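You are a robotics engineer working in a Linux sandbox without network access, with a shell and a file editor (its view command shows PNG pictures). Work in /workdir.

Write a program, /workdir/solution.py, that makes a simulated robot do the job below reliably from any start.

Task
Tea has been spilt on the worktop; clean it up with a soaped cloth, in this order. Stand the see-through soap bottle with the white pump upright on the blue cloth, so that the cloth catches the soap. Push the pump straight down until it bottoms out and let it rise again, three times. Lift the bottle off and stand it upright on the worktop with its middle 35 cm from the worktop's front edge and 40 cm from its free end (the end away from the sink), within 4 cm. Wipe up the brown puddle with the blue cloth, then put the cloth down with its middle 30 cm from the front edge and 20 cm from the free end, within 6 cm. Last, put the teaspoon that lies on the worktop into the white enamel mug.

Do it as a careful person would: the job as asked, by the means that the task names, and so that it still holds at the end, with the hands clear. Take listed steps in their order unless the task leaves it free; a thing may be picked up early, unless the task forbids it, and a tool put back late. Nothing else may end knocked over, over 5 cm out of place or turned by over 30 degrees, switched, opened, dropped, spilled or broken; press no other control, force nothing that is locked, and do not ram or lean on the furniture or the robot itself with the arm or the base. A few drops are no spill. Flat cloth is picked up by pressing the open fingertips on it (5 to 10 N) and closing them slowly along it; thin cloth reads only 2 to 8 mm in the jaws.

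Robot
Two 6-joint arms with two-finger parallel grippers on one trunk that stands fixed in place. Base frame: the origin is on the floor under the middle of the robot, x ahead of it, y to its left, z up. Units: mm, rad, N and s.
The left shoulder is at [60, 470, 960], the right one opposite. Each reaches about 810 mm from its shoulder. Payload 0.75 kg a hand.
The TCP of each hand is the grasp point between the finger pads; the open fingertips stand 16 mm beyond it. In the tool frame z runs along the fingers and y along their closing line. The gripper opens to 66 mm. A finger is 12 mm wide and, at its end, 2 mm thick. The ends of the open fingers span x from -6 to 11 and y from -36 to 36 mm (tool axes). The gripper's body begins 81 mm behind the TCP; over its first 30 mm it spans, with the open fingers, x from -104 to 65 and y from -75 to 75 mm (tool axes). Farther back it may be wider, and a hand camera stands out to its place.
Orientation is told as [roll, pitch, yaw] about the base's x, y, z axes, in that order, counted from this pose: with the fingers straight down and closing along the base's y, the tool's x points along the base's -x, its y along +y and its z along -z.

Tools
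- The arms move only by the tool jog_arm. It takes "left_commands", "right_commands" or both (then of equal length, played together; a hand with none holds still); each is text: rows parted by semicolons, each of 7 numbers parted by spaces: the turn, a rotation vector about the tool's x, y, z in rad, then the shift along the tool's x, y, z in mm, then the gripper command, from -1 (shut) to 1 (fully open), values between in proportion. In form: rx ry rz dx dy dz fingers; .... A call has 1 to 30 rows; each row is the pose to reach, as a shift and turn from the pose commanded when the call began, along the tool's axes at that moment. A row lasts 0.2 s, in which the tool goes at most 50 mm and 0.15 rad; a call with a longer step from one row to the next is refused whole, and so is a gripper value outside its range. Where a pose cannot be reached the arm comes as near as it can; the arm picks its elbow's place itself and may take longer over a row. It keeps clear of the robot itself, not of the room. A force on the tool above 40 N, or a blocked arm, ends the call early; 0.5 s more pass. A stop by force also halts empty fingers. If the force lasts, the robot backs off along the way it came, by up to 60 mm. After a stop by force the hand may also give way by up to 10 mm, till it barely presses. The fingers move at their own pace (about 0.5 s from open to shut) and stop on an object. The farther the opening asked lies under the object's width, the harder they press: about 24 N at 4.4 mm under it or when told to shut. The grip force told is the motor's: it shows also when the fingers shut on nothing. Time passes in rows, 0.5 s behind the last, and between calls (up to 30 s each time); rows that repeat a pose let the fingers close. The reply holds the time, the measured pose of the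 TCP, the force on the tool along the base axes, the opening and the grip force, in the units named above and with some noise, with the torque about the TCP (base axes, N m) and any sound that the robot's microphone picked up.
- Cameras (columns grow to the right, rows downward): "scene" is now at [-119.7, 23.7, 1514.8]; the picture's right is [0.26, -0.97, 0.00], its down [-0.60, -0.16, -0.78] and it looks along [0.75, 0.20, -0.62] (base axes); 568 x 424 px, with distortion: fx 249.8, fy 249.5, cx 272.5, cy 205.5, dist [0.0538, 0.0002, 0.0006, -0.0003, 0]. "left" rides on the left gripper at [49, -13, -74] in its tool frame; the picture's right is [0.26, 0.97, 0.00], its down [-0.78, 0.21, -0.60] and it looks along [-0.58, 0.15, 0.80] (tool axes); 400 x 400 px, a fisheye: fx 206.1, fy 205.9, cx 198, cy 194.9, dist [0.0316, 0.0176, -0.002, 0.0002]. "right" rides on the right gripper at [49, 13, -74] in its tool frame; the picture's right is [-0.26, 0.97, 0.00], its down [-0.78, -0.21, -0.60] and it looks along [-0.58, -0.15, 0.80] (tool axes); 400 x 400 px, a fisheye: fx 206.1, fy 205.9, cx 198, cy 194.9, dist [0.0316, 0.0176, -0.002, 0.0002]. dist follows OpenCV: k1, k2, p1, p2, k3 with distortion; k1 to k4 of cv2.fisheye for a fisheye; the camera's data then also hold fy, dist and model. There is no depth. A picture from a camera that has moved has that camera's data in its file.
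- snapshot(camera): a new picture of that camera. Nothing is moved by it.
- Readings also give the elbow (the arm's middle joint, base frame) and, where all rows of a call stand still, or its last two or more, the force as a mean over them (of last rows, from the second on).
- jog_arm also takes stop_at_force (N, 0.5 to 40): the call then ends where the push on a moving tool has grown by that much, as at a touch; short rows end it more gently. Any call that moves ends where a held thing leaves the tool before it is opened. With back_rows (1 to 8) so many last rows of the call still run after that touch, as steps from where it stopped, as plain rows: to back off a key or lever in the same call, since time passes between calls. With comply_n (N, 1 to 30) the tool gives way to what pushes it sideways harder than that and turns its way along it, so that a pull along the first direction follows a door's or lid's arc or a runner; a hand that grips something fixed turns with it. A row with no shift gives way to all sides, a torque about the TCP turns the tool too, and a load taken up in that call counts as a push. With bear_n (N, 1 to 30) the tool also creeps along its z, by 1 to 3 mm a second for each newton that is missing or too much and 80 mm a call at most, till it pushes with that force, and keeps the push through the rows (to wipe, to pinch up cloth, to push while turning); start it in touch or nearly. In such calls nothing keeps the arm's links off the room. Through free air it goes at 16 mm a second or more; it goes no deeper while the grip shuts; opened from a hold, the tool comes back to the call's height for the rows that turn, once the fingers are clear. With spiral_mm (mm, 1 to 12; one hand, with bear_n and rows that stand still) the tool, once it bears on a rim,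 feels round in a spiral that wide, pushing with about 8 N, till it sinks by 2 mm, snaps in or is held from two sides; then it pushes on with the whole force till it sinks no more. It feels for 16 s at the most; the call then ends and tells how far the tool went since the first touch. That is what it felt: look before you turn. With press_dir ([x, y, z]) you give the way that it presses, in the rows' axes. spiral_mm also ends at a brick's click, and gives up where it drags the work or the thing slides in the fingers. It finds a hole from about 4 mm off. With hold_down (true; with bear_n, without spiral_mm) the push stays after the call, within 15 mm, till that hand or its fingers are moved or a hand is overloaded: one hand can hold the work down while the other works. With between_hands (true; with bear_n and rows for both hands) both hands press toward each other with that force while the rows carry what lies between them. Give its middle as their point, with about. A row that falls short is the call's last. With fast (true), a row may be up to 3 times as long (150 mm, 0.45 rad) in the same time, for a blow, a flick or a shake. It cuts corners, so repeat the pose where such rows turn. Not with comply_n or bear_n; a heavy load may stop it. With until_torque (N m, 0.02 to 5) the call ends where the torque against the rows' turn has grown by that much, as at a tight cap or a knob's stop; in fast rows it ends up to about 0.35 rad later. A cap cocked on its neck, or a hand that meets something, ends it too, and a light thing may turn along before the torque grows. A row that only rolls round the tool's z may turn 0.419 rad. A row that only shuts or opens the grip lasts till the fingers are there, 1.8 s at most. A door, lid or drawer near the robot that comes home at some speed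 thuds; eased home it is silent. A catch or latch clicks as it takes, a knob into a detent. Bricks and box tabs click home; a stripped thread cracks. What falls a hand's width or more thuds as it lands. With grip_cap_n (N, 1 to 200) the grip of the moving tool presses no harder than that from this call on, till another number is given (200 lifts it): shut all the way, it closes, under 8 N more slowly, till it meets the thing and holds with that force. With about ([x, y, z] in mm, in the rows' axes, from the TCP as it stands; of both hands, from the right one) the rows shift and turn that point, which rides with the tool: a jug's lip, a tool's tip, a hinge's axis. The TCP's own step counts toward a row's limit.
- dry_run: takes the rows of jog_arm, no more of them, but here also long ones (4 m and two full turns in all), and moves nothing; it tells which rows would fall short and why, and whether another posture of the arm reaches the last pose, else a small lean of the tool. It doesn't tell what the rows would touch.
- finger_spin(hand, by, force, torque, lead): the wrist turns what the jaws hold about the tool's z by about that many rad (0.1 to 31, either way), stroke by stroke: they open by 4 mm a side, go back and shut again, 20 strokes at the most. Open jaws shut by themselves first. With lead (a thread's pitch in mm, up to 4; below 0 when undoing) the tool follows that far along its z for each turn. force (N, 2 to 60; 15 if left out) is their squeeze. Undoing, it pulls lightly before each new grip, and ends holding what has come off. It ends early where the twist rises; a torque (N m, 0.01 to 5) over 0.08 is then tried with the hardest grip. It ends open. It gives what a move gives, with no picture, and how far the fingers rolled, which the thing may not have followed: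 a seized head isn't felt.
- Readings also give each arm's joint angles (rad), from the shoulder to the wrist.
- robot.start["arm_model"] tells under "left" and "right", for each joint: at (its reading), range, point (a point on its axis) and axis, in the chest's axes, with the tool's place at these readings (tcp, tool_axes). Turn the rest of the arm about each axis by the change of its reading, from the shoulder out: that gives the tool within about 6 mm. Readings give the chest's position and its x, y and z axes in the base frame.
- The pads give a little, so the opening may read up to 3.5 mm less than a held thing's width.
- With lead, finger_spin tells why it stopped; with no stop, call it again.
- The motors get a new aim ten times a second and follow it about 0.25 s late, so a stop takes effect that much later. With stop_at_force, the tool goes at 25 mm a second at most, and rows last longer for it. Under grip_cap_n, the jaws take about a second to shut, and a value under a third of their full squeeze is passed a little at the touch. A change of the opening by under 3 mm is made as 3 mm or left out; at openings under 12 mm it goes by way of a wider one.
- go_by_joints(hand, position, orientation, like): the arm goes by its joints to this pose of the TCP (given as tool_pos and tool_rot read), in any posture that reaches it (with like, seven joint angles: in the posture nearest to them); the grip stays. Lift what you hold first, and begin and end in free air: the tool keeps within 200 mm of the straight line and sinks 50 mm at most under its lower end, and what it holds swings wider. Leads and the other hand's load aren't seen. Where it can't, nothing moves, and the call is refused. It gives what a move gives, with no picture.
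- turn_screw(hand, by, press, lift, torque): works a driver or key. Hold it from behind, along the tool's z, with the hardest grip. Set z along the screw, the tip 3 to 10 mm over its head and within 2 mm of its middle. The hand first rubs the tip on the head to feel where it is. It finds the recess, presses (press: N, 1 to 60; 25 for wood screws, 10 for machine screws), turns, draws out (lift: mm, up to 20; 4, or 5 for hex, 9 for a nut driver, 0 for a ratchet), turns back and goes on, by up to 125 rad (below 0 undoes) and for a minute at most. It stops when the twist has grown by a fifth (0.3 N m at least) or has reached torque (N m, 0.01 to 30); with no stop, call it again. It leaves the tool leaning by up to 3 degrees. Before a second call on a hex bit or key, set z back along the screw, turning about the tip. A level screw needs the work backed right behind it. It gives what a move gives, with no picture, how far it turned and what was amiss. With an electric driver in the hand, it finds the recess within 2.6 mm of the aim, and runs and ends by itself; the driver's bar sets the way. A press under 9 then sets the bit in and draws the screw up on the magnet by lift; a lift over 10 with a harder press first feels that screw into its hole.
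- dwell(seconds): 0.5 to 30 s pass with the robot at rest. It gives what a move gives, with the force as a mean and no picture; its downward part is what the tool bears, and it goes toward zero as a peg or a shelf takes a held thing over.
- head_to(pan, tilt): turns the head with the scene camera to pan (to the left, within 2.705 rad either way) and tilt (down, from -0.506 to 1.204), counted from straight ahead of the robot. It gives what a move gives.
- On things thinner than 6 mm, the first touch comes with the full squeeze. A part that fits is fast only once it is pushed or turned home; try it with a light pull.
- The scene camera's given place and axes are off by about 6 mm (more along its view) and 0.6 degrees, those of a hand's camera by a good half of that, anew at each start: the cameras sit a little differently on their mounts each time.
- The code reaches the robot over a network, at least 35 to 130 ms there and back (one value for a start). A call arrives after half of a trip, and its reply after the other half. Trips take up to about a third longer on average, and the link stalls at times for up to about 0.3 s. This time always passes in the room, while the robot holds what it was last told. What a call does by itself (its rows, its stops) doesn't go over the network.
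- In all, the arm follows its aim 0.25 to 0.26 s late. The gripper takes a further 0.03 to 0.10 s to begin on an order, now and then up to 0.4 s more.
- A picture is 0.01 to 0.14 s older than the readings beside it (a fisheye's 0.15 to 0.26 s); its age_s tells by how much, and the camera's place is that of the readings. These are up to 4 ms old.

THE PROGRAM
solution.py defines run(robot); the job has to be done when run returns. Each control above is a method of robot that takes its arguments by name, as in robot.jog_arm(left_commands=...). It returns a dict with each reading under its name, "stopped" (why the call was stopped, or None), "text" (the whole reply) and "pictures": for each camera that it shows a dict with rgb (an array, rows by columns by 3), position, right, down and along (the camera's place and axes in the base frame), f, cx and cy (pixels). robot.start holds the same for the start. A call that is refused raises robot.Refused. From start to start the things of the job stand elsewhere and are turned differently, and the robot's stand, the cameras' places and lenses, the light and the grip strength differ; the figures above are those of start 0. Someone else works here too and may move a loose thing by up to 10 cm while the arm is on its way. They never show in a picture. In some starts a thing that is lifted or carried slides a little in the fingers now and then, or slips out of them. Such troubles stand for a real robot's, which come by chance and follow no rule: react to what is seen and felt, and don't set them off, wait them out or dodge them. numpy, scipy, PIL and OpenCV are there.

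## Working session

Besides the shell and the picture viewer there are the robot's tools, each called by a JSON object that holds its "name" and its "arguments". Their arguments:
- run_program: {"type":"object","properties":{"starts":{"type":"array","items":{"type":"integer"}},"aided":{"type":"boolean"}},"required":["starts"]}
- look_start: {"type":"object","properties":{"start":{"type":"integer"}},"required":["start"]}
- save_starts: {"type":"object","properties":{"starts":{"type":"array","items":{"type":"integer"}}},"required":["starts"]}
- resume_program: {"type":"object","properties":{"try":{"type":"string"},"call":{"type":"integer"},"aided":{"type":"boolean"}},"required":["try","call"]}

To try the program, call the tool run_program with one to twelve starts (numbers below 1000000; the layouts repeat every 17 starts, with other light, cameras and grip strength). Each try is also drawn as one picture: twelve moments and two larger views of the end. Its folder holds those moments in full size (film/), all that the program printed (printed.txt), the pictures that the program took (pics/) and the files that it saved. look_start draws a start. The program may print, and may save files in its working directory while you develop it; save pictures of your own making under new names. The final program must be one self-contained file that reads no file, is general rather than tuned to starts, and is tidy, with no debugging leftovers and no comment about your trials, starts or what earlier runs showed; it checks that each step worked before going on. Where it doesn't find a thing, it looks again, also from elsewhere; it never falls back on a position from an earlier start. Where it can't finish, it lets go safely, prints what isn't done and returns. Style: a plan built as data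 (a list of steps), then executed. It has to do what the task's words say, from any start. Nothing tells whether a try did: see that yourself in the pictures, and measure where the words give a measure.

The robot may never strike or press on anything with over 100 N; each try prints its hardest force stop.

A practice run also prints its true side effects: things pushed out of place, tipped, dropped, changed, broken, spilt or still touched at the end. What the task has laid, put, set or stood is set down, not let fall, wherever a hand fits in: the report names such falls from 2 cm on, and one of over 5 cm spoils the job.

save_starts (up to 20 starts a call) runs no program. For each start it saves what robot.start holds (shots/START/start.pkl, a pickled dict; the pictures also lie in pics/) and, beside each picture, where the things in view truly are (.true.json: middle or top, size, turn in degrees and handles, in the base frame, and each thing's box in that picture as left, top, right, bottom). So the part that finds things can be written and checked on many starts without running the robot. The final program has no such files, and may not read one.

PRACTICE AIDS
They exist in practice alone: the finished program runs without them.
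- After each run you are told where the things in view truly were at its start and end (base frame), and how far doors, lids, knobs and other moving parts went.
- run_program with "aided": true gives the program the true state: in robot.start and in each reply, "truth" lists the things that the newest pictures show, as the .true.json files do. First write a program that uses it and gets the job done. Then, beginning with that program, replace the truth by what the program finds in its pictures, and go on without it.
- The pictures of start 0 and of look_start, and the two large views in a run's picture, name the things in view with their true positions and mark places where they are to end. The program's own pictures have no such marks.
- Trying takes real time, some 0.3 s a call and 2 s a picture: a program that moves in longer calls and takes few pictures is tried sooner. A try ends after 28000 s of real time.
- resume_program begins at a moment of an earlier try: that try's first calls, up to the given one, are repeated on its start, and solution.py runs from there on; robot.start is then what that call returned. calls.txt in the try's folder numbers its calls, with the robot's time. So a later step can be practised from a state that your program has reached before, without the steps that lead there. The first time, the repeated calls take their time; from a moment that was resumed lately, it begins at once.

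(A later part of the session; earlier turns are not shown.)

```bash
cd /workdir; ls; ls dev; wc -l src/*; cat dev/final.sh dev/mk.sh
```

```text
__pycache__
dev
pics
runs
shots
solution.py
src
start0
an.py
e1.py
e10.py
e2.py
e3.py
e4.py
e5.py
e6.py
e7.py
e8.py
e9.py
ed.py
ends.png
ends.py
final.sh
final_v1.py
fing.py
fit.py
lg.sh
lib.py
m0.png
m12.png
m6.png
mk.sh
mont.py
mot.py
mugs.pkl
near.pkl
near_r.pkl
ov.py
pump.py
sm.sh
spy.py
src_v1
src_v2
src_v3
src_v4
summ.py
t1.py
t10.py
t11.py
t12.py
t13.py
t14.py
t2.py
t20.py
t21.py
t22.py
t23.py
t24.py
t25.py
t26.py
t27.py
t28.py
t29.py
t3.py
t30.py
t31.py
t32.py
t33.py
t34.py
t35.py
t36.py
t37.py
t38.py
t4.py
t40.py
t41.py
t42.py
t43.py
t44.py
t45.py
t46.py
t47.py
t48.py
t48a.py
t49.py
t5.py
t50.py
t51.py
t52.py
t53.py
t54.py
t55.py
t56.py
t6.py
t7.py
t8.py
t9.py
tr.py
vis.py
wiped.py
z.png
z2.png
z3.png
  128 src/10_geometry.py
   95 src/20_outline.py
  261 src/30_scene.py
  182 src/40_arm.py
  576 src/50_job.py
 1242 total
#!/bin/bash
cd /workdir; cat src/[1-5]*.py | grep -v '#D$' > solution.py; python -m py_compile solution.py
#!/bin/bash
cd /workdir; cat src/[1-5]*.py ${1:+dev/$1.py} dev/spy.py > solution.py; python -m py_compile solution.py
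```

```bash
cd /workdir; cat src/40_arm.py
```

```text
# ---------------------------------------------------------------- the arms

class Arm:
    """One arm: its kinematics, its readings and moves that allow for its joints' friction."""

    JOINTS = [0, 1, 3, 4, 5, 6]
    SPARE = 25.0                                                # near full stretch, friction reads as a great force
    STIFFNESS = np.array([1000.0, 195, 300, 200, 200, 200])     # N m per rad

    def __init__(self, robot, hand):
        self.robot, self.hand = robot, hand
        model = robot.start["arm_model"][hand]
        chest, chest_axes = np.array(robot.start["chest position"]), np.array(robot.start["chest axes"])
        self.zero, self.limits = (np.array(model[key])[self.JOINTS] for key in ("at", "range"))
        self.pivots = np.array(model["point"])[self.JOINTS] @ chest_axes + chest
        self.axles = np.array([unit(a) for a in np.array(model["axis"])[self.JOINTS] @ chest_axes])
        self.zero_pos = np.array(model["tcp"]) @ chest_axes + chest
        self.zero_rot = Rotation.from_matrix((np.array(model["tool_axes"]) @ chest_axes).T).as_matrix()
        self.shoulder, elbow, wrist = self.pivots[[1, 2, 4]]
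        self.arm_length = np.linalg.norm(elbow - self.shoulder) + np.linalg.norm(wrist - elbow)
        self.hand_length = np.linalg.norm(self.zero_pos - wrist)
        self.read(robot.start)
        self.aim, self.grip = (self.pos, self.rot), self.width      # what was last commanded
        self.camera_error = None
        self.load = 0.0                                             # weight of what is held, in N

    def read(self, reply):
        self.pos = np.array(reply[f"{self.hand}_tool_pos"])
        self.rot = Rotation.from_euler("xyz", reply[f"{self.hand}_tool_rot"]).as_matrix() @ FINGERS_DOWN
        self.joints = np.array(reply[f"{self.hand}_joint angles"])[self.JOINTS]
        self.upward_force = reply[f"{self.hand}_wrist_force"][2]
        self.width = reply[f"{self.hand}_width"]
        self.stopped = reply["stopped"]

    def at(self, point):
        """Where a point of the tool frame is now."""
        return self.pos + self.rot @ point

    def forward(self, joints):
        """Position and axes of the tool, and the joints' pivots and axles."""
        rot, shift, pivots, axles = np.eye(3), np.zeros(3), [], []
        for pivot, axle, angle in zip(self.pivots, self.axles, joints - self.zero):
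            pivots.append(rot @ pivot + shift)
            axles.append(rot @ axle)
            step = turn(axle * angle)
            shift, rot = shift + rot @ (pivot - step @ pivot), rot @ step
        return rot @ self.zero_pos + shift, rot @ self.zero_rot, np.array(pivots), np.array(axles)

    def inverse(self, pos, rot, joints):
        """Joint angles near the given ones for a pose, and by how many mm they miss it."""
        for _ in range(40):
            now, axes, pivots, axles = self.forward(joints)
            error = np.r_[pos - now, 200 * turn_between(axes, rot)]
            if np.linalg.norm(error) < 0.05:
                break
            jacobian = np.vstack([np.cross(axles, now - pivots).T, 200 * axles.T])
            step = np.linalg.solve(jacobian.T @ jacobian + 25 * np.eye(6), jacobian.T @ error)
            joints = np.clip(joints + step * min(1, 0.3 / np.abs(step).max()), *self.limits.T)
        return joints, np.linalg.norm(error)

    def posture(self, pos, rot):
        """Joint angles that reach a pose with the wrist bent the same way as at rest."""
        waist = self.zero[0] + (self.bearing(pos) - self.bearing(self.zero_pos)) * self.axles[0, 2]
        upper = self.inverse(pos, rot, np.array([waist, 0.2, 1.5, 0, 0.8, 0]))[0][:3]
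        for forearm, roll in itertools.product((0, 1.5, -1.5), (0, 2, -2)):
            joints, miss = self.inverse(pos, rot, np.r_[upper, forearm, 0.8, roll])
            if miss < 1 and joints[4] > 0:
                return joints
        raise Trouble(f"the {self.hand} arm cannot reach there")

    def bearing(self, place):
        return heading_of(np.asarray(place) - self.shoulder)

    def spare_reach(self, pos, rot):
        return self.arm_length - np.linalg.norm(pos - self.hand_length * rot[:, 2] - self.shoulder)

    def within_reach(self, pos, rot):
        """The place, drawn toward the shoulder on its level as far as the arm needs to reach it."""
        wrist = pos - self.hand_length * rot[:, 2] - self.shoulder
        most = np.sqrt(max((self.arm_length - self.SPARE) ** 2 - wrist[2] ** 2, 0))
        return pos - max(np.hypot(*wrist[:2]) - most, 0) * toward(heading_of(wrist))

    def leaning(self, place, least=0.1):
        """Axes of the hand, leaning outward no more than is needed to bring the fingertips to a place."""
        for lean in np.arange(least, 0.95, 0.02):
            rot = hand_axes(self.bearing(place), lean)
            if self.spare_reach(place - rot @ TIP, rot) > self.SPARE:
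                break
        return rot

    def lags(self, joints):
        """How far each joint rests from its command after turning forward, and after turning back."""
        pos, _, pivots, axles = self.forward(joints)
        sag = np.cross(axles, pos - pivots) @ (-self.load * UP) / 1000 / self.STIFFNESS
        return (sag + np.array([-4, 1, -2, -6, -4, -5]) / 1000,
                sag + np.array([4, 0.068 * apart(pos, self.shoulder), 15, 4, 7, 5]) / 1000)

    def send(self, poses, grip=None, **options):
        """Command the poses as they are, with the jaws opened to grip mm (one value, or one for each pose)."""
        rows, last = [], self.aim
        for (pos, rot), self.grip in zip(poses, np.broadcast_to(self.grip if grip is None else grip, len(poses))):
            spin = turn_between(last[1], rot)
            count = int(max(np.linalg.norm(pos - last[0]) / 45, np.linalg.norm(spin) / 0.14)) + 1
            rows += [(last[0] + (pos - last[0]) * k / count, turn(spin * k / count) @ last[1], self.grip)
                     for k in range(1, count + 1)]
            last = pos, rot
        for first in range(0, len(rows), 30):
            (pos, rot), batch = self.aim, rows[first:first + 30]
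            numbers = [(*turn_between(rot, r) @ rot, *(p - pos) @ rot, np.clip(2 * g / OPEN - 1, -1, 1))
                       for p, r, g in batch]
            text = "; ".join(" ".join(f"{v:.4f}" for v in row) for row in numbers)
            self.read(self.robot.jog_arm(**{f"{self.hand}_commands": text}, **options))
            self.aim = batch[-1][:2]
            if self.stopped:
                self.aim = self.pos, self.rot
                raise (Slipped if "left the tool" in self.stopped else Trouble)(self.stopped)

    def follow(self, poses, grip=None):
        """Go through poses in free air, commanding each joint as far beyond as friction will hold it back."""
        joints = self.inverse(self.pos, self.rot, self.joints)[0]
        lag = np.clip(joints - self.inverse(*self.aim, joints)[0], -0.15, 0.15)
        commands = []
        for pos, rot in poses:
            ahead, miss = self.inverse(pos, rot, joints)
            if miss > 25:
                raise Trouble(f"the {self.hand} arm cannot go that way")
            change, joints = ahead - joints, ahead
            lag += np.clip(np.where(change > 0, *self.lags(joints)) - lag, -10 * abs(change), 10 * abs(change))
            commands.append(self.forward(joints - lag)[:2])
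        self.send(commands + commands[-1:] * 2, grip)
        self.aim = self.forward(self.inverse(self.pos, self.rot, self.joints)[0] - lag)[:2]
        if np.linalg.norm(self.pos - poses[-1][0]) > 25:
            raise Trouble(f"the {self.hand} arm did not get where it was sent")

    def move(self, pos, rot=None, pace=25, grip=None):
        """Go along a straight line, pace mm a row."""
        spin = turn_between(self.rot, self.rot if rot is None else rot)
        count = int(max(np.linalg.norm(pos - self.pos), 250 * np.linalg.norm(spin)) / pace) + 1
        self.follow([(self.pos + (pos - self.pos) * k / count, turn(spin * k / count) @ self.rot)
                     for k in range(1, count + 1)], grip)
        print('     miss', self.pos - pos)  #D

    def travel(self, joints, grip=None, pace=0.11):
        """Turn all joints evenly to a posture, pace rad a row at most."""
        count = int(np.abs((joints - self.joints) * [1.5, 1.5, 1.5, 1, 1, 1]).max() / pace) + 1
        self.follow([self.forward(between)[:2] for between in np.linspace(self.joints, joints, count + 1)[1:]], grip)
        print('     miss', self.pos - self.forward(joints)[0])  #D

    def jaws(self, grip):
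        self.send([self.aim] * 3, grip)

    def sink(self):
        """Command a small step down. Tells whether the hand follows."""
        before = self.pos[2]
        self.send([(self.aim[0] - 3 * UP, self.aim[1])] * 2)
        return before - self.pos[2] > 1

    def lower(self, most):
        """Sink till the hand, or what it holds, rests on something. Tells whether it does."""
        floor, slack = self.pos[2] - most, 2        # friction may swallow the first steps
        while self.pos[2] > floor:
            slack = 0 if self.sink() else slack - 1
            if slack < 0:
                return True
        return False

    def bear(self, force, shifts, grip=None):
        """Press straight down with a force, while going through level shifts from where the hand is."""
        pos, rot = self.aim
        self.send([(pos + shift, rot) for shift in shifts], grip, bear_n=force, press_dir=(-UP @ rot).tolist())
        self.aim = at_height(self.aim[0], self.pos[2] - force), rot

    def look(self):
        """A picture of the hand's camera, its place corrected by where it sees the fingertips."""
        data = self.robot.snapshot(camera=self.hand)["pictures"][self.hand]
        if self.camera_error is None:
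            fingers = [(*(part @ self.rot.T for part in parts), shade) for *parts, shade in finger_outline(self.width)]
            pose, _ = fit_outline(Picture(data), lambda eye: fingers, np.r_[self.pos, 0, 0, 0], [4, 4, 4, 0, 0, 0])
            self.camera_error = (pose[:3] - self.pos) @ self.rot
            print('camera', self.camera_error, round(_, 2))  #D
        return Picture(data, -self.rot @ self.camera_error)
```

```bash
cd /workdir; sed -n 1,420p src/50_job.py
```

```text
# ---------------------------------------------------------------- the job

class Job:
    """The arms, and what is known so far."""

    GAZES = [(0.15, 0.8), (0.35, 0.72), (-0.1, 0.88)]       # pan and tilt of the head
    LOOKOUTS = [(200, 620), (250, 250), (380, 520)]         # where a hand looks, from the front edge and the free end

    def __init__(self, robot):
        self.robot = robot
        self.left, self.right = Arm(robot, "left"), Arm(robot, "right")
        self.gaze = self.worktop = self.puddle = self.tea = None
        self.holding = None                 # the arm that holds the cloth or the spoon
        self.scene_error = np.zeros(3)      # from where the scene camera sees a place to where the left hand finds it
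        self.pushes, self.spoon_in_mug = 0, False

    def scene(self, gaze=GAZES[0]):
        if gaze != self.gaze:
            self.robot.head_to(pan=gaze[0], tilt=gaze[1])
            self.gaze = gaze
        return Picture(self.robot.snapshot(camera="scene")["pictures"]["scene"])

    def pictures(self):
        """Pictures of the worktop: from the head, and then from a hand held high over it."""
        yield from map(self.scene, self.GAZES)
        for lookout in self.LOOKOUTS if self.worktop and not self.holding else ():
            place = self.worktop.place(*lookout)
            arm = min((self.left, self.right), key=lambda one: apart(one.shoulder, place))
            rot = hand_axes(arm.bearing(place), 0.5)
            arm.travel(arm.posture(arm.within_reach(place - 320 * rot[:, 2], rot), rot), OPEN)
            picture = arm.look()
            arm.travel(arm.zero)
            yield picture

    def find(self, finder):
        """Look for a thing from one place after another."""
        for picture in self.pictures():
            try:
                return finder(picture, self.worktop)
            except Trouble as trouble:
                print('not found', trouble)  #D
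                reason = trouble
        raise reason

    def withdraw(self):
        """Set down what is held, and bring both hands back to their rest."""
        arm = self.holding
        if arm and arm.width > 1.2:
            with contextlib.suppress(Trouble):
                arm.move(arm.pos - 5 * UP)
                arm.lower(140)
        self.holding = None
        for arm in (self.left, self.right):
            if arm.width < OPEN - 3:
                arm.jaws(OPEN)
            if np.linalg.norm(arm.pos - arm.zero_pos) > 25:
                clear = arm.pos - 90 * arm.rot[:, 2]
                if clear[2] < arm.pos[2] + 35:      # a nearly level hand does not rise, lest it lift the nozzle
                    clear[2] = arm.pos[2] - 3
                arm.move(arm.within_reach(at_height(clear, max(clear[2], WORKTOP_Z + 130)), arm.rot))
                arm.travel(arm.zero)


def is_surveyed(job):
    return job.puddle is not None


def survey(job):
    job.worktop = job.find(lambda picture, _: Worktop(picture))
    job.puddle = job.tea = job.find(find_puddle)
    print('corner', job.worktop.corner, 'tea', job.tea.mean(0), len(job.tea))  #D


# ---------------------------------------------------------------- the bottle

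def see_bottle(picture, doubt, *guesses):
    """The bottle's pose in a picture, if it is within about doubt mm of one of the guessed poses."""
    spread = [doubt, doubt, 7, 0.05, 0.05, 0.12]
    collar, fit = max((fit_outline(picture, bottle_outline, guess, spread) for guess in guesses), key=lambda f: f[1])
    print('bottle fit', collar[:3], np.degrees(collar[3:]).round(), round(fit, 2))  #D
    if fit < 0.22 or apart(collar, guesses[0]) > 15 + 2 * doubt:
        raise Trouble("the bottle is not where it was expected")
    return collar


class HeldBottle:
    """The bottle in the fingers, where it may slide down and swing to a side."""

    def __init__(self, arm, collar):
        self.arm, self.standing = arm, collar
        self.note(collar)

    def note(self, collar):
        self.grip, self.axes = (collar[:3] - self.arm.pos) @ self.arm.rot, self.arm.rot.T @ pose_axes(collar)

    def pose(self):
        axes = self.arm.rot @ self.axes
        return np.r_[self.arm.at(self.grip), np.cross(UP, axes[:, 2])[:2], heading_of(axes[:, 0])]

    def height(self):
        return self.pose()[2] - self.standing[2]

    def righting(self):
        """The turn that brings the bottle upright again, if it hangs plainly askew."""
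        spin = np.r_[self.standing[3:5] - self.pose()[3:5], 0]
        return spin * (np.linalg.norm(spin) > 0.08)

    def look(self):
        slides = [(0, 0), (18, 0), (32, 0), (25, 0.2), (25, -0.2)]
        guesses = [self.pose() + np.r_[-drop * UP, swing * self.arm.rot[:2, 2], 0] for drop, swing in slides]
        self.note(see_bottle(self.arm.look(), 4, *guesses))
        print('   grip', self.grip - PAD, 'clear', round(self.height()), 'w', self.arm.width)  #D

    def move(self, place, height, swing=0.0):
        rot = turn(swing * UP) @ turn(self.righting()) @ self.arm.rot
        self.arm.move(at_height(place, self.standing[2] + height) - rot @ self.grip, rot, pace=12)
        if self.arm.width < 4:
            raise Slipped("the bottle slipped out")
        self.look()

    def lower(self):
        """Sink till the bottle stands, and no farther, lest fingers on its head push the pump.

        Friction halts the arm too, so the higher a halt comes, the more the force must have grown.
        """
        arm = self.arm
        arm.move(arm.pos - 3 * UP)
        forces = [arm.upward_force]
        while self.height() > -10:
            if arm.sink():
                forces.append(arm.upward_force)
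            elif arm.upward_force - np.median(forces) > min(0.35 * (self.height() + 1), 7):
                break

    def set_down(self):
        """Stand the bottle where it is, and bring the open fingers to its collar, where they cannot hook the nozzle."""
        arm = self.arm
        if arm.width >= 4:
            insist(arm.robot, self.lower)
        arm.load = 0.0
        arm.jaws(48)
        with contextlib.suppress(Trouble):
            self.look()
        collar = self.pose()
        for _ in range(8):
            way = collar[:3] - arm.at(PAD)
            print('   way', way @ arm.rot, round(way[2], 1))  #D
            if np.linalg.norm(way) < 8:
                break
            if abs(way @ arm.rot[:, 1]) > 6:        # a finger may be over the collar: get off the nozzle, then go aside
                way = (way[2] + 17) * UP if way[2] < -22 else way * [1, 1, 0]
            with contextlib.suppress(Trouble):
                arm.move(arm.pos + way, pace=8)
                collar = see_bottle(arm.look(), 6, collar)


def take_bottle(job):
    """Grip the collar from the side, out of the nozzle's way."""
    arm = job.left
    seen = collar = job.find(find_bottle)

    def axes(aside):
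        return hand_axes(arm.bearing(seen[:3]) + aside, np.radians(78), np.pi)

    def merit(aside):
        nozzle_ahead = np.cos(arm.bearing(seen[:3]) + aside - seen[5])
        return min(arm.spare_reach(seen[:3], axes(aside)), 35) + 60 * min(nozzle_ahead, -0.2) - 10 * abs(aside)

    level = axes(max(np.radians([-25, -35, -45, -60, 25, 35, 45, 60]), key=merit))
    arm.travel(arm.posture(seen[:3] - level @ (PAD + 160 * UP), level), OPEN)
    for back, doubt in ((85, 18), (35, 8), (0, 6), (0, 4), (0, 4), (0, 4)):
        collar = see_bottle(arm.look(), doubt, collar)
        print('   in hand', (collar[:3] - arm.at(PAD)) @ arm.rot)  #D
        if np.all(abs((collar[:3] - arm.at(PAD)) @ arm.rot - [1, 0, 0]) < [4.5, 4, 6]):
            break
        rot = turn(np.r_[collar[3:5], 0]) @ level
        arm.move(collar[:3] - rot @ (PAD + back * UP), rot, pace=20 if back else 12)
    else:
        raise Trouble("the fingers did not get round the collar")
    job.scene_error = (collar[:3] - seen[:3]) * [1, 1, 0]
    print('scene error', job.scene_error)  #D
    arm.jaws(0)
    if not 22 < arm.width < 35:
        raise Trouble("the fingers did not close on the collar")
    arm.load = 5.0
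    return HeldBottle(arm, collar)


def swing_to(arm, target):
    """The turn of the level hand that leaves its wrist comfortably bent at the target."""
    heading = heading_of(arm.rot[:, 2])
    return arm.bearing(target) + np.copysign(np.radians(17), heading - arm.bearing(arm.pos)) - heading


def carry_bottle(job, bottle, target):
    """Carry the bottle low over the worktop in short stages, watching how it hangs, and stand it at the target."""
    start = at_height(bottle.standing, WORKTOP_Z)
    stages = int(apart(start, target) / 90) + 1
    swing = swing_to(bottle.arm, target) / stages
    try:
        for stage, place in enumerate(np.linspace(start, target, stages + 1)):
            bottle.move(place, 35, swing if stage else 0.0)
            if bottle.height() < 22 or bottle.righting().any():
                bottle.move(place, 35)
        bottle.move(target, 16)
    finally:
        bottle.set_down()
    job.withdraw()


def is_bottle_on_cloth(job):
    cloth, collar = job.find(find_cloth), job.find(find_bottle)
    outlet = collar[:3] + NOZZLE_REACH * toward(collar[5])
    print('on cloth', round(depth_in(cloth, collar)), round(depth_in(cloth, outlet)), 'nozzle', round(np.degrees(collar[5])))  #D
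    return min(depth_in(cloth, collar), depth_in(cloth, outlet)) > BOTTLE_RADIUS + 8


def stand_bottle_on_cloth(job):
    """Stand the bottle so that its nozzle points at the cloth's middle."""
    middle = middle_of(job.find(find_cloth))
    bottle = take_bottle(job)
    nozzle = bottle.standing[5] + swing_to(job.left, middle)
    carry_bottle(job, bottle, middle + job.scene_error - 35 * toward(nozzle))


def is_pump_pushed(job, times):
    return job.pushes >= times


def press_to_stop(arm):
    """Press down till more force sinks the fingertips no farther. Returns the height that they came to."""
    lowest = np.inf
    with contextlib.suppress(Trouble):      # a stop by force is the bottom, too
        for force, rows in ((15, 12), (18, 6), (19, 6)):
            arm.bear(force, np.zeros((rows, 3)))
            before, lowest = lowest, arm.at(TIP)[2]
            if before - lowest < 1.2:
                break
    return min(lowest, arm.at(TIP)[2])


def push_pump(job, times):
    """Push the pump's head down with the shut fingertips and let it rise, looking at it before each push."""
    if not is_bottle_on_cloth(job):
        return stand_bottle_on_cloth(job)
    arm, collar = job.left, job.find(find_bottle)

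    def head(above):
        return placed(collar, (PUMP_TOP_Z - COLLAR_Z) * UP[None])[0] + above * UP

    rot = arm.leaning(head(45))
    arm.travel(arm.posture(head(0) - rot @ (TIP + 65 * UP), rot), OPEN)
    collar = see_bottle(arm.look(), 14, collar)
    while not is_pump_pushed(job, times):
        arm.move(head(0) - rot @ (TIP + 33 * UP), rot, pace=12, grip=OPEN)
        collar = see_bottle(arm.look(), 5, collar)
        arm.jaws(0)
        arm.move(head(10) - rot @ TIP, rot, pace=8)
        sunk = head(0)[2] - press_to_stop(arm)
        print('PUSH sunk', round(sunk, 1), 'off', (arm.at(TIP) - head(0))[:2], 'lean', round(np.degrees(np.arccos(-rot[2, 2]))))  #D
        if not 0 < sunk < 2.5 * PUMP_TRAVEL:
            raise Trouble("the fingertips missed the pump")
        job.pushes += 1
        arm.move(at_height(arm.pos, (head(20) - rot @ TIP)[2]), rot, pace=8)
    job.withdraw()


def is_bottle_at(job, spot):
    collar = job.find(find_bottle)
    print('BOTTLE off', (collar[:3] - job.worktop.place(spot.from_front, spot.from_end))[:2])  #D
    return apart(collar, job.worktop.place(spot.from_front, spot.from_end)) < spot.within


def stand_bottle_at(job, spot):
    bottle = take_bottle(job)
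    carry_bottle(job, bottle, job.worktop.place(spot.from_front, spot.from_end) + job.scene_error)


# ---------------------------------------------------------------- the cloth

def pinch_cloth(job):
    """Press the open fingertips on the cloth's middle and close them slowly."""
    arm, cloth = job.left, job.find(find_cloth)
    middle = middle_of(cloth)
    place = middle + job.scene_error
    rot = arm.leaning(place + 40 * UP, least=0.5)
    arm.travel(arm.posture(arm.within_reach(place + 90 * UP - rot @ TIP, rot), rot), OPEN)
    below = TopView(arm.look(), WORKTOP_Z + 5, place, half=max(0.5 * depth_in(cloth, middle), 10))
    blue = is_blue(below.rgb)
    print('blue', blue.mean(), (~blue & (below.grey > 45)).mean(), depth_in(cloth, middle))  #D
    if blue.sum() <= 3 * np.sum(~blue & (below.grey > 45)):
        raise Trouble("the cloth is not where it was expected")
    arm.move(place + 18 * UP - rot @ TIP, rot, pace=15)
    arm.bear(7, np.zeros((12, 3)))
    with contextlib.suppress(Slipped):      # folds come and go between the closing fingers
        arm.bear(7, np.zeros((14, 3)), grip=np.linspace(OPEN, 0, 14))
    arm.bear(7, np.zeros((4, 3)), grip=0)
    if arm.width < 1.2:
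        raise Trouble("the fingers caught no cloth")
    job.holding = arm


def drag_cloth(job, place, beyond=0.0):
    """Draw the cloth to a place, with the hand leaning so that it can reach so much beyond."""
    arm = job.left
    rot = arm.leaning(at_height(place, WORKTOP_Z + 40) + beyond * toward(arm.bearing(place)), least=0.5)
    if arm.at(TIP)[2] < WORKTOP_Z + 20:
        arm.move(arm.pos + 20 * UP, pace=10)
    arm.move(at_height(place, WORKTOP_Z + 32) - rot @ TIP, rot, pace=18)
    if arm.width < 1.2:
        raise Slipped("the cloth slipped out")


def is_tea_gone(job):
    """Whether the place of the puddle is in plain view and clean."""
    picture, middle = job.scene(), job.puddle.mean(0)
    tea = find_tea(picture, job.worktop, 30)
    tea = tea[np.linalg.norm(tea - middle, axis=1) < 110]
    job.tea = tea if len(tea) else job.puddle
    view = TopView(picture, WORKTOP_Z, middle, half=160)
    there = np.linalg.norm(view.points - middle, axis=-1) < np.linalg.norm(job.puddle - middle, axis=1).max()
    print('TEA left', len(tea), 'hidden', view.odd(job.worktop)[there].mean())  #D
    return len(tea) == 0 and view.odd(job.worktop)[there].mean() < 0.1


def wipe_puddle(job):
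    """Rub to and fro over the tea in three lanes, and draw the cloth aside."""
    arm, worktop = job.left, job.worktop
    middle = job.tea.mean(0) + job.scene_error
    radius = max(np.linalg.norm(job.tea - job.tea.mean(0), axis=1).max(), 30)
    if not job.holding:
        pinch_cloth(job)
    lanes = [[middle + radius * (depth * worktop.back + lane * worktop.along) for depth in (-1.3, 1.1)]
             for lane in (0, -0.65, 0.65)]
    drag_cloth(job, lanes[0][0], beyond=2.2 * radius)
    arm.move(arm.pos - 15 * UP, pace=8)
    arm.bear(7, np.zeros((6, 3)))
    for near, far in lanes:
        here = at_height(arm.at(TIP), WORKTOP_Z)
        legs = (here, near, 4), (near, far, 10), (far, near, 10)
        arm.bear(7, np.vstack([np.linspace(*leg)[1:] for leg in legs]) - here)
    drag_cloth(job, job.puddle.mean(0) - 230 * worktop.back - 50 * worktop.along)


def is_cloth_at(job, spot):
    if job.holding:
        return False
    middle = middle_of(job.find(find_cloth))
    print('CLOTH off', (middle - job.worktop.place(spot.from_front, spot.from_end))[:2])  #D
    return apart(middle, job.worktop.place(spot.from_front, spot.from_end)) < spot.within


def lay_cloth_at(job, spot):
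    """Draw the cloth to the spot, and as much beyond as its middle trails the fingers."""
    arm, goal = job.left, job.worktop.place(spot.from_front, spot.from_end) + job.scene_error
    if not job.holding:
        pinch_cloth(job)
    way = goal - at_height(arm.at(TIP), WORKTOP_Z)
    drag_cloth(job, goal + unit(way) * min(0.4 * np.linalg.norm(way), 55))
    arm.move(arm.pos - 15 * UP, pace=8)
    job.holding = None
    job.withdraw()


# ---------------------------------------------------------------- the spoon

def clearance(pos, rot, posts):
    """How far the hand's bulk keeps from the worktop and from upright cylinders (middle, radius, height)."""
    points = pos + BULK @ rot.T
    heights = points[:, 2] - WORKTOP_Z
    return min(heights.min(), *(np.maximum(np.hypot(*(points - middle)[:, :2].T) - radius, heights - height).min()
                                for middle, radius, height in posts))


def posts_of(rim, collar):
    """Cylinders round the mug, its handle wherever that points, the bottle and its nozzle."""
    return [(rim, MUG_RADIUS + 3, MUG_HEIGHT), (rim, MUG_RADIUS + 35, MUG_HEIGHT - 8),
            (collar[:3], BOTTLE_RADIUS, PUMP_TOP_Z), (collar[:3] + 45 * toward(collar[5]), 25, PUMP_TOP_Z)]


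class HeldSpoon:
    """The spoon in the fingers, where the hand's camera sees the end of its handle."""

    def __init__(self, arm, middle, heading, leans):
        self.arm, self.leans = arm, leans
        self.way = unit(toward(heading) @ arm.rot * [1, 0, 1])      # to the bowl's tip, in the tool frame
        self.tip = TIP - 7 * UP + self.way * (SPOON_LENGTH / 2 + (middle - arm.at(TIP)) @ toward(heading))
        self.edges = self.handle_edges(arm.look())
        self.trail = []                                             # postures on the way to the mug

    def handle_edges(self, picture):
        """How plainly edges run along the handle's end, for each place across it."""
        along, across = (grid[..., None] for grid in np.mgrid[18:36:0.4, -10:10:0.4])
        points = TIP - 6 * UP - along * self.way + across * [0, 1, 0]
        strip = picture.sample(picture.log_colour(0.8).mean(-1), self.arm.pos + points @ self.arm.rot.T)
        return ndimage.gaussian_filter1d(edges_along(strip, 0.04).mean(0), 1)

    def look(self):
        """A picture of the hand's camera, if it shows the handle where it was."""
        self.trail.append(self.arm.joints)
        if self.arm.width < 0.6:
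            raise Slipped("the spoon slipped out")
        picture, weights = self.arm.look(), np.maximum(self.edges - 0.5 * self.edges.max(), 0)
        edges = ndimage.maximum_filter1d(self.handle_edges(picture), 5)
        print('handle', round(weights @ edges / (weights @ self.edges), 2), 'ref', round(self.edges.max(), 2))  #D
        if weights @ edges < 0.35 * weights @ self.edges:
            raise Trouble("the spoon has shifted in the fingers")
        return picture


def is_handy(leans):
    """Whether a pinch, leaning so far toward the bowl and to a side, will let the bowl hang into the mug."""
    return leans[0] > 0.12 and abs(leans[1]) < 0.12


def take_spoon(job, posts):
    """Pinch the handle from above and lift it. An awkward pinch goes near the neck, which lies higher."""
    arm = job.right
```

```bash
cd /workdir; sed -n 420,600p src/50_job.py; cat dev/e10.py; cat dev/t55.py; cat dev/spy.py; cat dev/lg.sh dev/sm.sh dev/ed.py
```

```text
    arm = job.right
    middle, heading = job.find(find_spoon)

    def pose(leans, height):
        place = at_height(middle + (-18 if is_handy(leans) else 3) * toward(heading), WORKTOP_Z + height)
        twist = np.clip((heading - arm.bearing(place) + np.pi) % (2 * np.pi) - np.pi, -2.95, 2.95)
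        rot = turn(leans[1] * toward(heading)) @ hand_axes(arm.bearing(place) + twist, leans[0])
        return place - rot @ TIP, rot

    def merit(leans):
        return (2 * min(arm.spare_reach(*pose(leans, 15)), Arm.SPARE) + 5 * min(clearance(*pose(leans, 0), posts), 12)
                + 8 * is_handy(leans) - 20 * abs(leans[0] - 0.3) - 150 * abs(leans[1]))

    leans = max(itertools.product(np.arange(-0.6, 0.5, 0.05), np.arange(-0.3, 0.31, 0.05)), key=merit)
    print('leans', np.array(leans), round(merit(leans)))  #D
    if arm.spare_reach(*pose(leans, 15)) < 0 or clearance(*pose(leans, 0), posts) < -15:
        raise Trouble("the hand cannot get at the spoon")
    hover, rot = pose(leans, 115)
    arm.travel(arm.posture(arm.within_reach(hover, rot), rot), OPEN)
    for doubt, height, grip in ((55, 35, OPEN), (25, 12, 26)):
        middle, heading = see_spoon(arm.look(), job.worktop, middle, heading, doubt)
        arm.move(*pose(leans, height), pace=12, grip=grip)
    if not arm.lower(28):
        raise Trouble("the fingers did not find the worktop")
    arm.send([(arm.aim[0] + 4 * UP, arm.aim[1])] * 6, [22, 18, 14, 0, 0, 0])
    if not 0.6 < arm.width < 14:
        raise Trouble("the fingers did not close on the spoon's handle")
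    job.holding = arm
    spoon = HeldSpoon(arm, middle, heading, leans)
    arm.move(arm.within_reach(arm.pos + 110 * UP, arm.rot), pace=15)
    return spoon


def lay_spoon_down(job, spoon, rim):
    """Lay the spoon where it is easy to take, drawing it backward on the way down so that its bowl trails."""
    arm, ahead = job.right, -job.worktop.along
    places = [job.worktop.place(90, from_end) for from_end in (660, 610, 710, 560, 510)]
    rot = hand_axes(heading_of(ahead), max(spoon.leans[0], -0.3))
    pos = max(places, key=lambda place: min(apart(place, rim), 150)) + 12 * UP - rot @ TIP
    above = arm.posture(arm.within_reach(pos + 100 * UP + 60 * ahead, rot), rot)
    for joints in [*reversed(spoon.trail), above]:
        arm.travel(joints, pace=0.09)
    arm.move(arm.within_reach(pos, rot), rot, pace=12)
    arm.lower(25)
    arm.send([(arm.aim[0] + 11 * UP, arm.aim[1])] * 2)
    job.holding = None
    job.withdraw()


def mug_poses(arm, spoon, rim, aside):
    """The hand's poses: looking at the mug, with the spoon's bowl over it, and with the bowl on its bottom."""
    heading = arm.bearing(rim) + aside

    def bringing_tip(place):
        for lean in np.arange(0.97, 1.5, 0.02):
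            rot = hand_axes(heading, lean, np.pi)
            if arm.spare_reach(place - rot @ spoon.tip, rot) > Arm.SPARE:
                break
        return place - rot @ spoon.tip, rot

    look = hand_axes(heading, 0.7, np.pi)
    return ((rim - look @ [25, 50, 170], look), bringing_tip(rim + 30 * UP),
            bringing_tip(rim - (MUG_HEIGHT - 15) * UP - 12 * toward(heading)))


def has_mug_moved(job, rim):
    with contextlib.suppress(Trouble):      # the hand may hide it
        return apart(find_mug(job.scene(), job.worktop), rim) > 25


def is_spoon_in_mug(job):
    return job.spoon_in_mug


def put_spoon_in_mug(job):
    """Look into the mug, stand the spoon's bowl on its bottom, let go and look into it again."""
    arm = job.right
    seen, collar = job.find(find_mug), job.find(find_bottle)
    spoon = take_spoon(job, posts_of(seen, collar))
    if not is_handy(spoon.leans):
        return lay_spoon_down(job, spoon, seen)

    def merit(aside):
        poses = mug_poses(arm, spoon, seen, aside)
        return (min(Arm.SPARE, *(arm.spare_reach(*pose) for pose in poses))
                + min(25, *(clearance(*pose, posts_of(seen, collar)) for pose in poses))
                + 7 * job.worktop.holds(poses[0][0] + poses[0][1] @ spoon.tip, 50) - 5 * abs(aside))

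    aside = max(np.radians([20, -20, 30, -30, 40, -40]), key=merit)
    try:
        arm.travel(arm.posture(*mug_poses(arm, spoon, seen, aside)[0]), pace=0.09)
        rim = at_height(see_mug(spoon.look(), seen), seen[2])
        look, over, down = mug_poses(arm, spoon, rim, aside)
        print('choice', round(np.degrees(aside)), [round(np.degrees(np.arccos(-p[1][2, 2]))) for p in (over, down)], round(merit(aside)), 'tip', spoon.tip, 'w', arm.width)  #D
        arm.move(*over, pace=15)
        spoon.look()
        if has_mug_moved(job, seen):
            raise Trouble("the mug has been moved")
        arm.move(*down, pace=10)
        arm.lower(5)
    except Trouble:
        if arm.width >= 0.6:
            lay_spoon_down(job, spoon, seen)
        raise
    job.holding = None
    arm.jaws(20)
    arm.move(arm.pos - 30 * arm.rot[:, 2] + 40 * UP, pace=15)
    arm.move(*look, grip=OPEN)
    picture = arm.look()
    job.spoon_in_mug = shows_handle(picture, see_mug(picture, rim))
    job.withdraw()


# ---------------------------------------------------------------- the plan

Spot = namedtuple("Spot", "from_front from_end within")
Step = namedtuple("Step", "name is_done action arguments", defaults=[()])

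PLAN = [
    Step("look over the worktop", is_surveyed, survey),
    Step("stand the bottle on the cloth", is_bottle_on_cloth, stand_bottle_on_cloth),
    Step("push the pump three times", is_pump_pushed, push_pump, [3]),
    Step("stand the bottle at its place", is_bottle_at, stand_bottle_at, [Spot(350, 400, 20)]),
    Step("wipe up the puddle", is_tea_gone, wipe_puddle),
    Step("put the cloth down at its place", is_cloth_at, lay_cloth_at, [Spot(300, 200, 33)]),
    Step("put the spoon into the mug", is_spoon_in_mug, put_spoon_in_mug),
    Step("see that the bottle is still at its place", is_bottle_at, stand_bottle_at, [Spot(350, 400, 30)]),
    Step("see that the cloth is still at its place", is_cloth_at, lay_cloth_at, [Spot(300, 200, 48)]),
]
TRIES = 6


def carry_out(job, step):
    """Act till the step's check holds. Tells whether it does."""
    for tries_left in range(TRIES, -1, -1):
        try:
            if step.is_done(job, *step.arguments):
                return True
            if tries_left:
                step.action(job, *step.arguments)
        except (Trouble, job.robot.Refused) as trouble:
            print(f"Could not {step.name}: {trouble}")
            if isinstance(trouble, Slipped):
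                job.holding = None
            insist(job.robot, job.withdraw)
    return False


def run(robot):
    job = Job(robot)
    for index, step in enumerate(PLAN):
        print('=====', step.name)  #D
        if not carry_out(job, step):
            insist(robot, job.withdraw)
            print("Not done: " + "; ".join(left.name for left in PLAN[index:]))
            return
    print("All done.")

def run(robot):
    job = Job(robot); survey(job); arm = job.left
    middle = middle_of(job.find(find_cloth))
    real_height = HeldBottle.height; real_lower = HeldBottle.lower
    def early_lower(self):
        arm.move(arm.pos - 3 * UP)
        while self.height() > 6: arm.sink()
    for k in range(7):
        early = k in (4,)
        HeldBottle.lower = early_lower if early else real_lower
        try:
            bottle = take_bottle(job)
            arm.load = 0.0; arm.jaws(44); arm.move(arm.pos + 22 * UP, pace=8); arm.jaws(0); arm.load = 5.0
            bottle.note(bottle.standing)
            n = len(_calls)
            target = job.worktop.place(350, 400) + job.scene_error if k % 2 == 0 else middle + job.scene_error + [30, 10, 0]
            carry_bottle(job, bottle, target)
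        except Trouble as e:
            print('Could not', str(e)[:40]); insist(robot, job.withdraw)
        job.scene()
        T = [(o.get('left_width'), t, p) for _, kk, o in _calls[n:] for t in o.get('truth', []) if t['name'] == 'soap pump bottle' for p in o['truth'] if p['name'] == 'soap pump']
        i = next(i for i, t in enumerate(T) if t[0] and t[0] > 40)
        held = [t for t in T[:i] if t[0]][-1]
        print('STAT', k, 'early' if early else 'full ', 'w', held[0], 'gap', held[1]['centre'][2] - T[-1][1]['centre'][2], 'moved', round(apart(held[1]['centre'], T[-1][1]['centre'])),
              'tilt', max(t[1]['tilt'] for t in T[i:]), 'pump', max(t[2]['now'] for t in T), 'yaw', held[1]['yaw'], T[-1][1]['yaw'], 'calls', len(_calls) - n, T[-1][1]['centre'])
        if T[-1][1]['tilt'] > 30: break
# set-downs: lag growth against the true gap and the pump
from ov import *
def downs(run):
    C=calls(run); js=[i for i,(n,k,o) in enumerate(C) if 'left_commands' in k]
    w={i:C[i][2]['left_width'] for i in js}
    for a,b in zip(js,js[1:]):
        if 4<w[a]<35 and 46<w[b]<55:
            k0=k=js.index(a)
            while C[js[k]][1]['left_commands'].count(';')==1: k-=1
            ids=js[k:k0+1]
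            P=np.array([C[i][2]['left_tool_pos'] for i in ids]); F=np.array([C[i][2]['left_wrist_force'] for i in ids])
            g=np.array([tr(C,i,'soap pump bottle')['centre'][2] for i in ids]); g=g-(995 if g[-1]>993.5 and P[0,0]<570 else 991)
            p=[tr(C,i,'soap pump')['now'] for i in ids]
            yield w[a],np.hypot(P[0,0]-60,P[0,1]-470),-np.diff(P[:,2]),F,g,p
if __name__=='__main__':
  for run in sys.argv[1:]:
    for w,R,dz,F,g,p in downs(run):
        print(run[4:],f'w{w:.0f} R{R:.0f}',' '.join(f'{d:.1f}|{f:.1f}|{x:.0f}'+(f'|p{q:.1f}' if q>0.05 else '') for d,f,x,q in zip(dz,F[1:,2],g[1:],p[1:])))

# ---- development wrapper
import pickle as _pk, builtins as _b, traceback as _tb
np.set_printoptions(precision=2, suppress=True, linewidth=200)
_log = open('log.txt', 'w'); _calls = []
def print(*a, **k):
    _b.print(*a, file=_log, flush=True)
    if str(a[0]).startswith(('Could not','Not done','All done')): _b.print(*a)
class _Spy:
    def __init__(s, r): s._r = r; s.start = r.start; s.Refused = r.Refused; s.last = r.start; _calls.append(('start', {}, r.start))
    def __getattr__(s, n):
        f = getattr(s._r, n)
        def g(**k):
            o = f(**k); _calls.append((n, k, o)); s.last = o
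            h = k.get('hand') or ('left' if 'left_commands' in k else 'right' if 'right_commands' in k else None)
            opt = {a: b for a, b in k.items() if 'commands' not in a and a not in ('hand', 'orientation', 'like', 'position')}
            if h and h + '_tool_pos' in o:
                print(f"  #{len(_calls)-1} t{o['t']} {h[0].upper()} {n[:3]}{k.get(h+'_commands','').count(';')+1}", o[h+'_tool_pos'], 'F', o[h+'_wrist_force'], 'w', o[h+'_width'], opt or '', o['stopped'] or '', o.get('sound', ''))
                known = ('tool_pos','tool_rot','wrist_force','wrist_torque','width','grip_force','joint angles','elbow','chest','head pan','joints allow')
                ex = [l for l in o['text'].split('\n') if not l.startswith('t:') and not any(x in l[:30] for x in known)]
                if ex: print('     TEXT', ex)
            else: print(f"  #{len(_calls)-1} {n}", opt)
            return o
        return g
_run = run
def run(robot):
    try: _run(_Spy(robot))
    except Exception: print(_tb.format_exc()); _b.print(_tb.format_exc()[-300:])
    finally: _pk.dump(_calls, open('calls.pkl', 'wb'))
def truth(robot, name):
    for n, k, o in _calls[::-1]:
        for t in o.get('truth', []):
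            if t['name'] == name: return t
#!/bin/bash
# compact log: lg.sh RUN [from-pattern] [to-pattern]
sed -n "/${2:-=====}/,/${3:-ZZZZ}/p" /workdir/runs/$1/log.txt | grep -v "TEXT \['left_mean\|snapshot\|TEXT \['stops so far" | sed "s/, 'press_dir[^}]*//; s/ \+/ /g; s/, / /g" | cut -c1-${W:-170}
#!/bin/bash
# summary of a run: sm.sh RUN [from] [to]
sed -n "/${2:-=====}/,/${3:-ZZZZ}/p" /workdir/runs/$1/log.txt | grep -v "TEXT\|  #\|miss\|^edge" | sed "s/ \+/ /g; s/\[ /[/g; s/\.\([0-9]\)[0-9]*\([] ]\)/.\1\2/g" | cut -c1-${W:-130}
def sub(f,a,b):
    f='/workdir/src/'+{1:'10_geometry',2:'20_outline',3:'30_scene',4:'40_arm',5:'50_job'}[f]+'.py'
    s=open(f).read(); assert s.count(a)==1,(f,a,s.count(a)); open(f,'w').write(s.replace(a,b))
```

```bash
cd /workdir; diff <(cat src/[1-5]*.py | grep -v '#D$') dev/final_v1.py; cd dev; python t55.py 025_start44 | head -150
```

```text
37,43d36
< def insist(robot, action):
<     """Try an action till it runs to its end, three times at most."""
<     for _ in range(3):
<         with contextlib.suppress(Trouble, robot.Refused):
<             return action()
< 
< 
510d502
<         self.upward_force = reply[f"{self.hand}_wrist_force"][2]
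629,637c621,626
<     def sink(self):
<         """Command a small step down. Tells whether the hand follows."""
<         before = self.pos[2]
<         self.send([(self.aim[0] - 3 * UP, self.aim[1])] * 2)
<         return before - self.pos[2] > 1
< 
<     def lower(self, most):
<         """Sink till the hand, or what it holds, rests on something. Tells whether it does."""
<         floor, slack = self.pos[2] - most, 2        # friction may swallow the first steps
---
>     def lower(self, most, slack=2):
>         """Sink in small steps till the hand, or what it holds, rests on something. Tells whether it does.
> 
>         Friction may swallow as many first steps as slack.
>         """
>         floor = self.pos[2] - most
639c628,630
<             slack = 0 if self.sink() else slack - 1
---
>             before = self.pos[2]
>             self.send([(self.aim[0] - 3 * UP, self.aim[1])] * 2)
>             slack = 0 if before - self.pos[2] > 1 else slack - 1
716,717d706
<                 if clear[2] < arm.pos[2] + 35:      # a nearly level hand does not rise, lest it lift the nozzle
<                     clear[2] = arm.pos[2] - 3
776,789d764
<     def lower(self):
<         """Sink till the bottle stands, and no farther, lest fingers on its head push the pump.
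< 
<         Friction halts the arm too, so the higher a halt comes, the more the force must have grown.
<         """
<         arm = self.arm
<         arm.move(arm.pos - 3 * UP)
<         forces = [arm.upward_force]
<         while self.height() > -10:
<             if arm.sink():
<                 forces.append(arm.upward_force)
<             elif arm.upward_force - np.median(forces) > min(0.35 * (self.height() + 1), 7):
<                 break
< 
794c769,771
<             insist(arm.robot, self.lower)
---
>             with contextlib.suppress(Trouble):
>                 arm.move(arm.pos - 3 * UP)
>                 arm.lower(self.height() + 15, slack=5)
797,798c774
<         with contextlib.suppress(Trouble):
<             self.look()
---
>         self.look()
800c776
<         for _ in range(8):
---
>         for _ in range(4):
804,808c780,783
<             if abs(way @ arm.rot[:, 1]) > 6:        # a finger may be over the collar: get off the nozzle, then go aside
<                 way = (way[2] + 17) * UP if way[2] < -22 else way * [1, 1, 0]
<             with contextlib.suppress(Trouble):
<                 arm.move(arm.pos + way, pace=8)
<                 collar = see_bottle(arm.look(), 6, collar)
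---
>             if abs(way @ arm.rot[:, 1]) > 6:        # a finger may be over the collar: go aside first
>                 way[2] = 1.5
>             arm.move(arm.pos + way, pace=8)
>             collar = see_bottle(arm.look(), 6, collar)
844c819
<     return arm.bearing(target) + np.copysign(np.radians(17), heading - arm.bearing(arm.pos)) - heading
---
>     return arm.bearing(target) + np.copysign(np.radians(25), heading - arm.bearing(arm.pos)) - heading
1205c1180
<             insist(job.robot, job.withdraw)
---
>             recover(job)
1208a1184,1189
> def recover(job):
>     for _ in range(3):
>         with contextlib.suppress(Trouble, job.robot.Refused):
>             return job.withdraw()
> 
> 
1213c1194
<             insist(robot, job.withdraw)
---
>             recover(job)
start44 w23 R698 2.3|2.5|14 2.3|1.9|11 3.6|2.2|8 2.4|1.9|5 2.9|2.2|2 1.3|3.3|1 -0.1|4.2|1
start44 w24 R694 -1.2|-1.9|22 1.7|1.9|20 2.0|1.2|18 4.0|2.2|14 3.2|-0.4|10 1.4|1.4|9 0.6|2.3|9 2.5|1.8|6 0.4|2.1|6 2.9|2.0|3 1.6|3.3|1 0.3|4.4|1|p0.3
start44 w23 R701 -2.1|-1.5|21 0.2|1.7|20
start44 w24 R474 3.1|2.5|10 2.8|3.4|7 3.1|3.8|4 2.2|3.6|2 1.0|5.3|1 0.7|5.6|0
start44 w24 R699 4.0|1.0|16 1.3|2.4|15 4.5|1.9|10
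start44 w24 R694 -1.1|-3.9|19 -0.3|2.0|19
start44 w23 R698 -1.0|-5.2|25 -1.3|-2.1|26 2.8|2.6|24 1.1|2.6|22 0.4|3.3|22 2.2|2.5|20 3.2|1.7|16 3.6|2.9|13 3.2|1.9|10 2.7|2.3|7 0.4|2.1|6 3.4|2.7|3 1.8|4.7|1 -0.0|5.0|1
```

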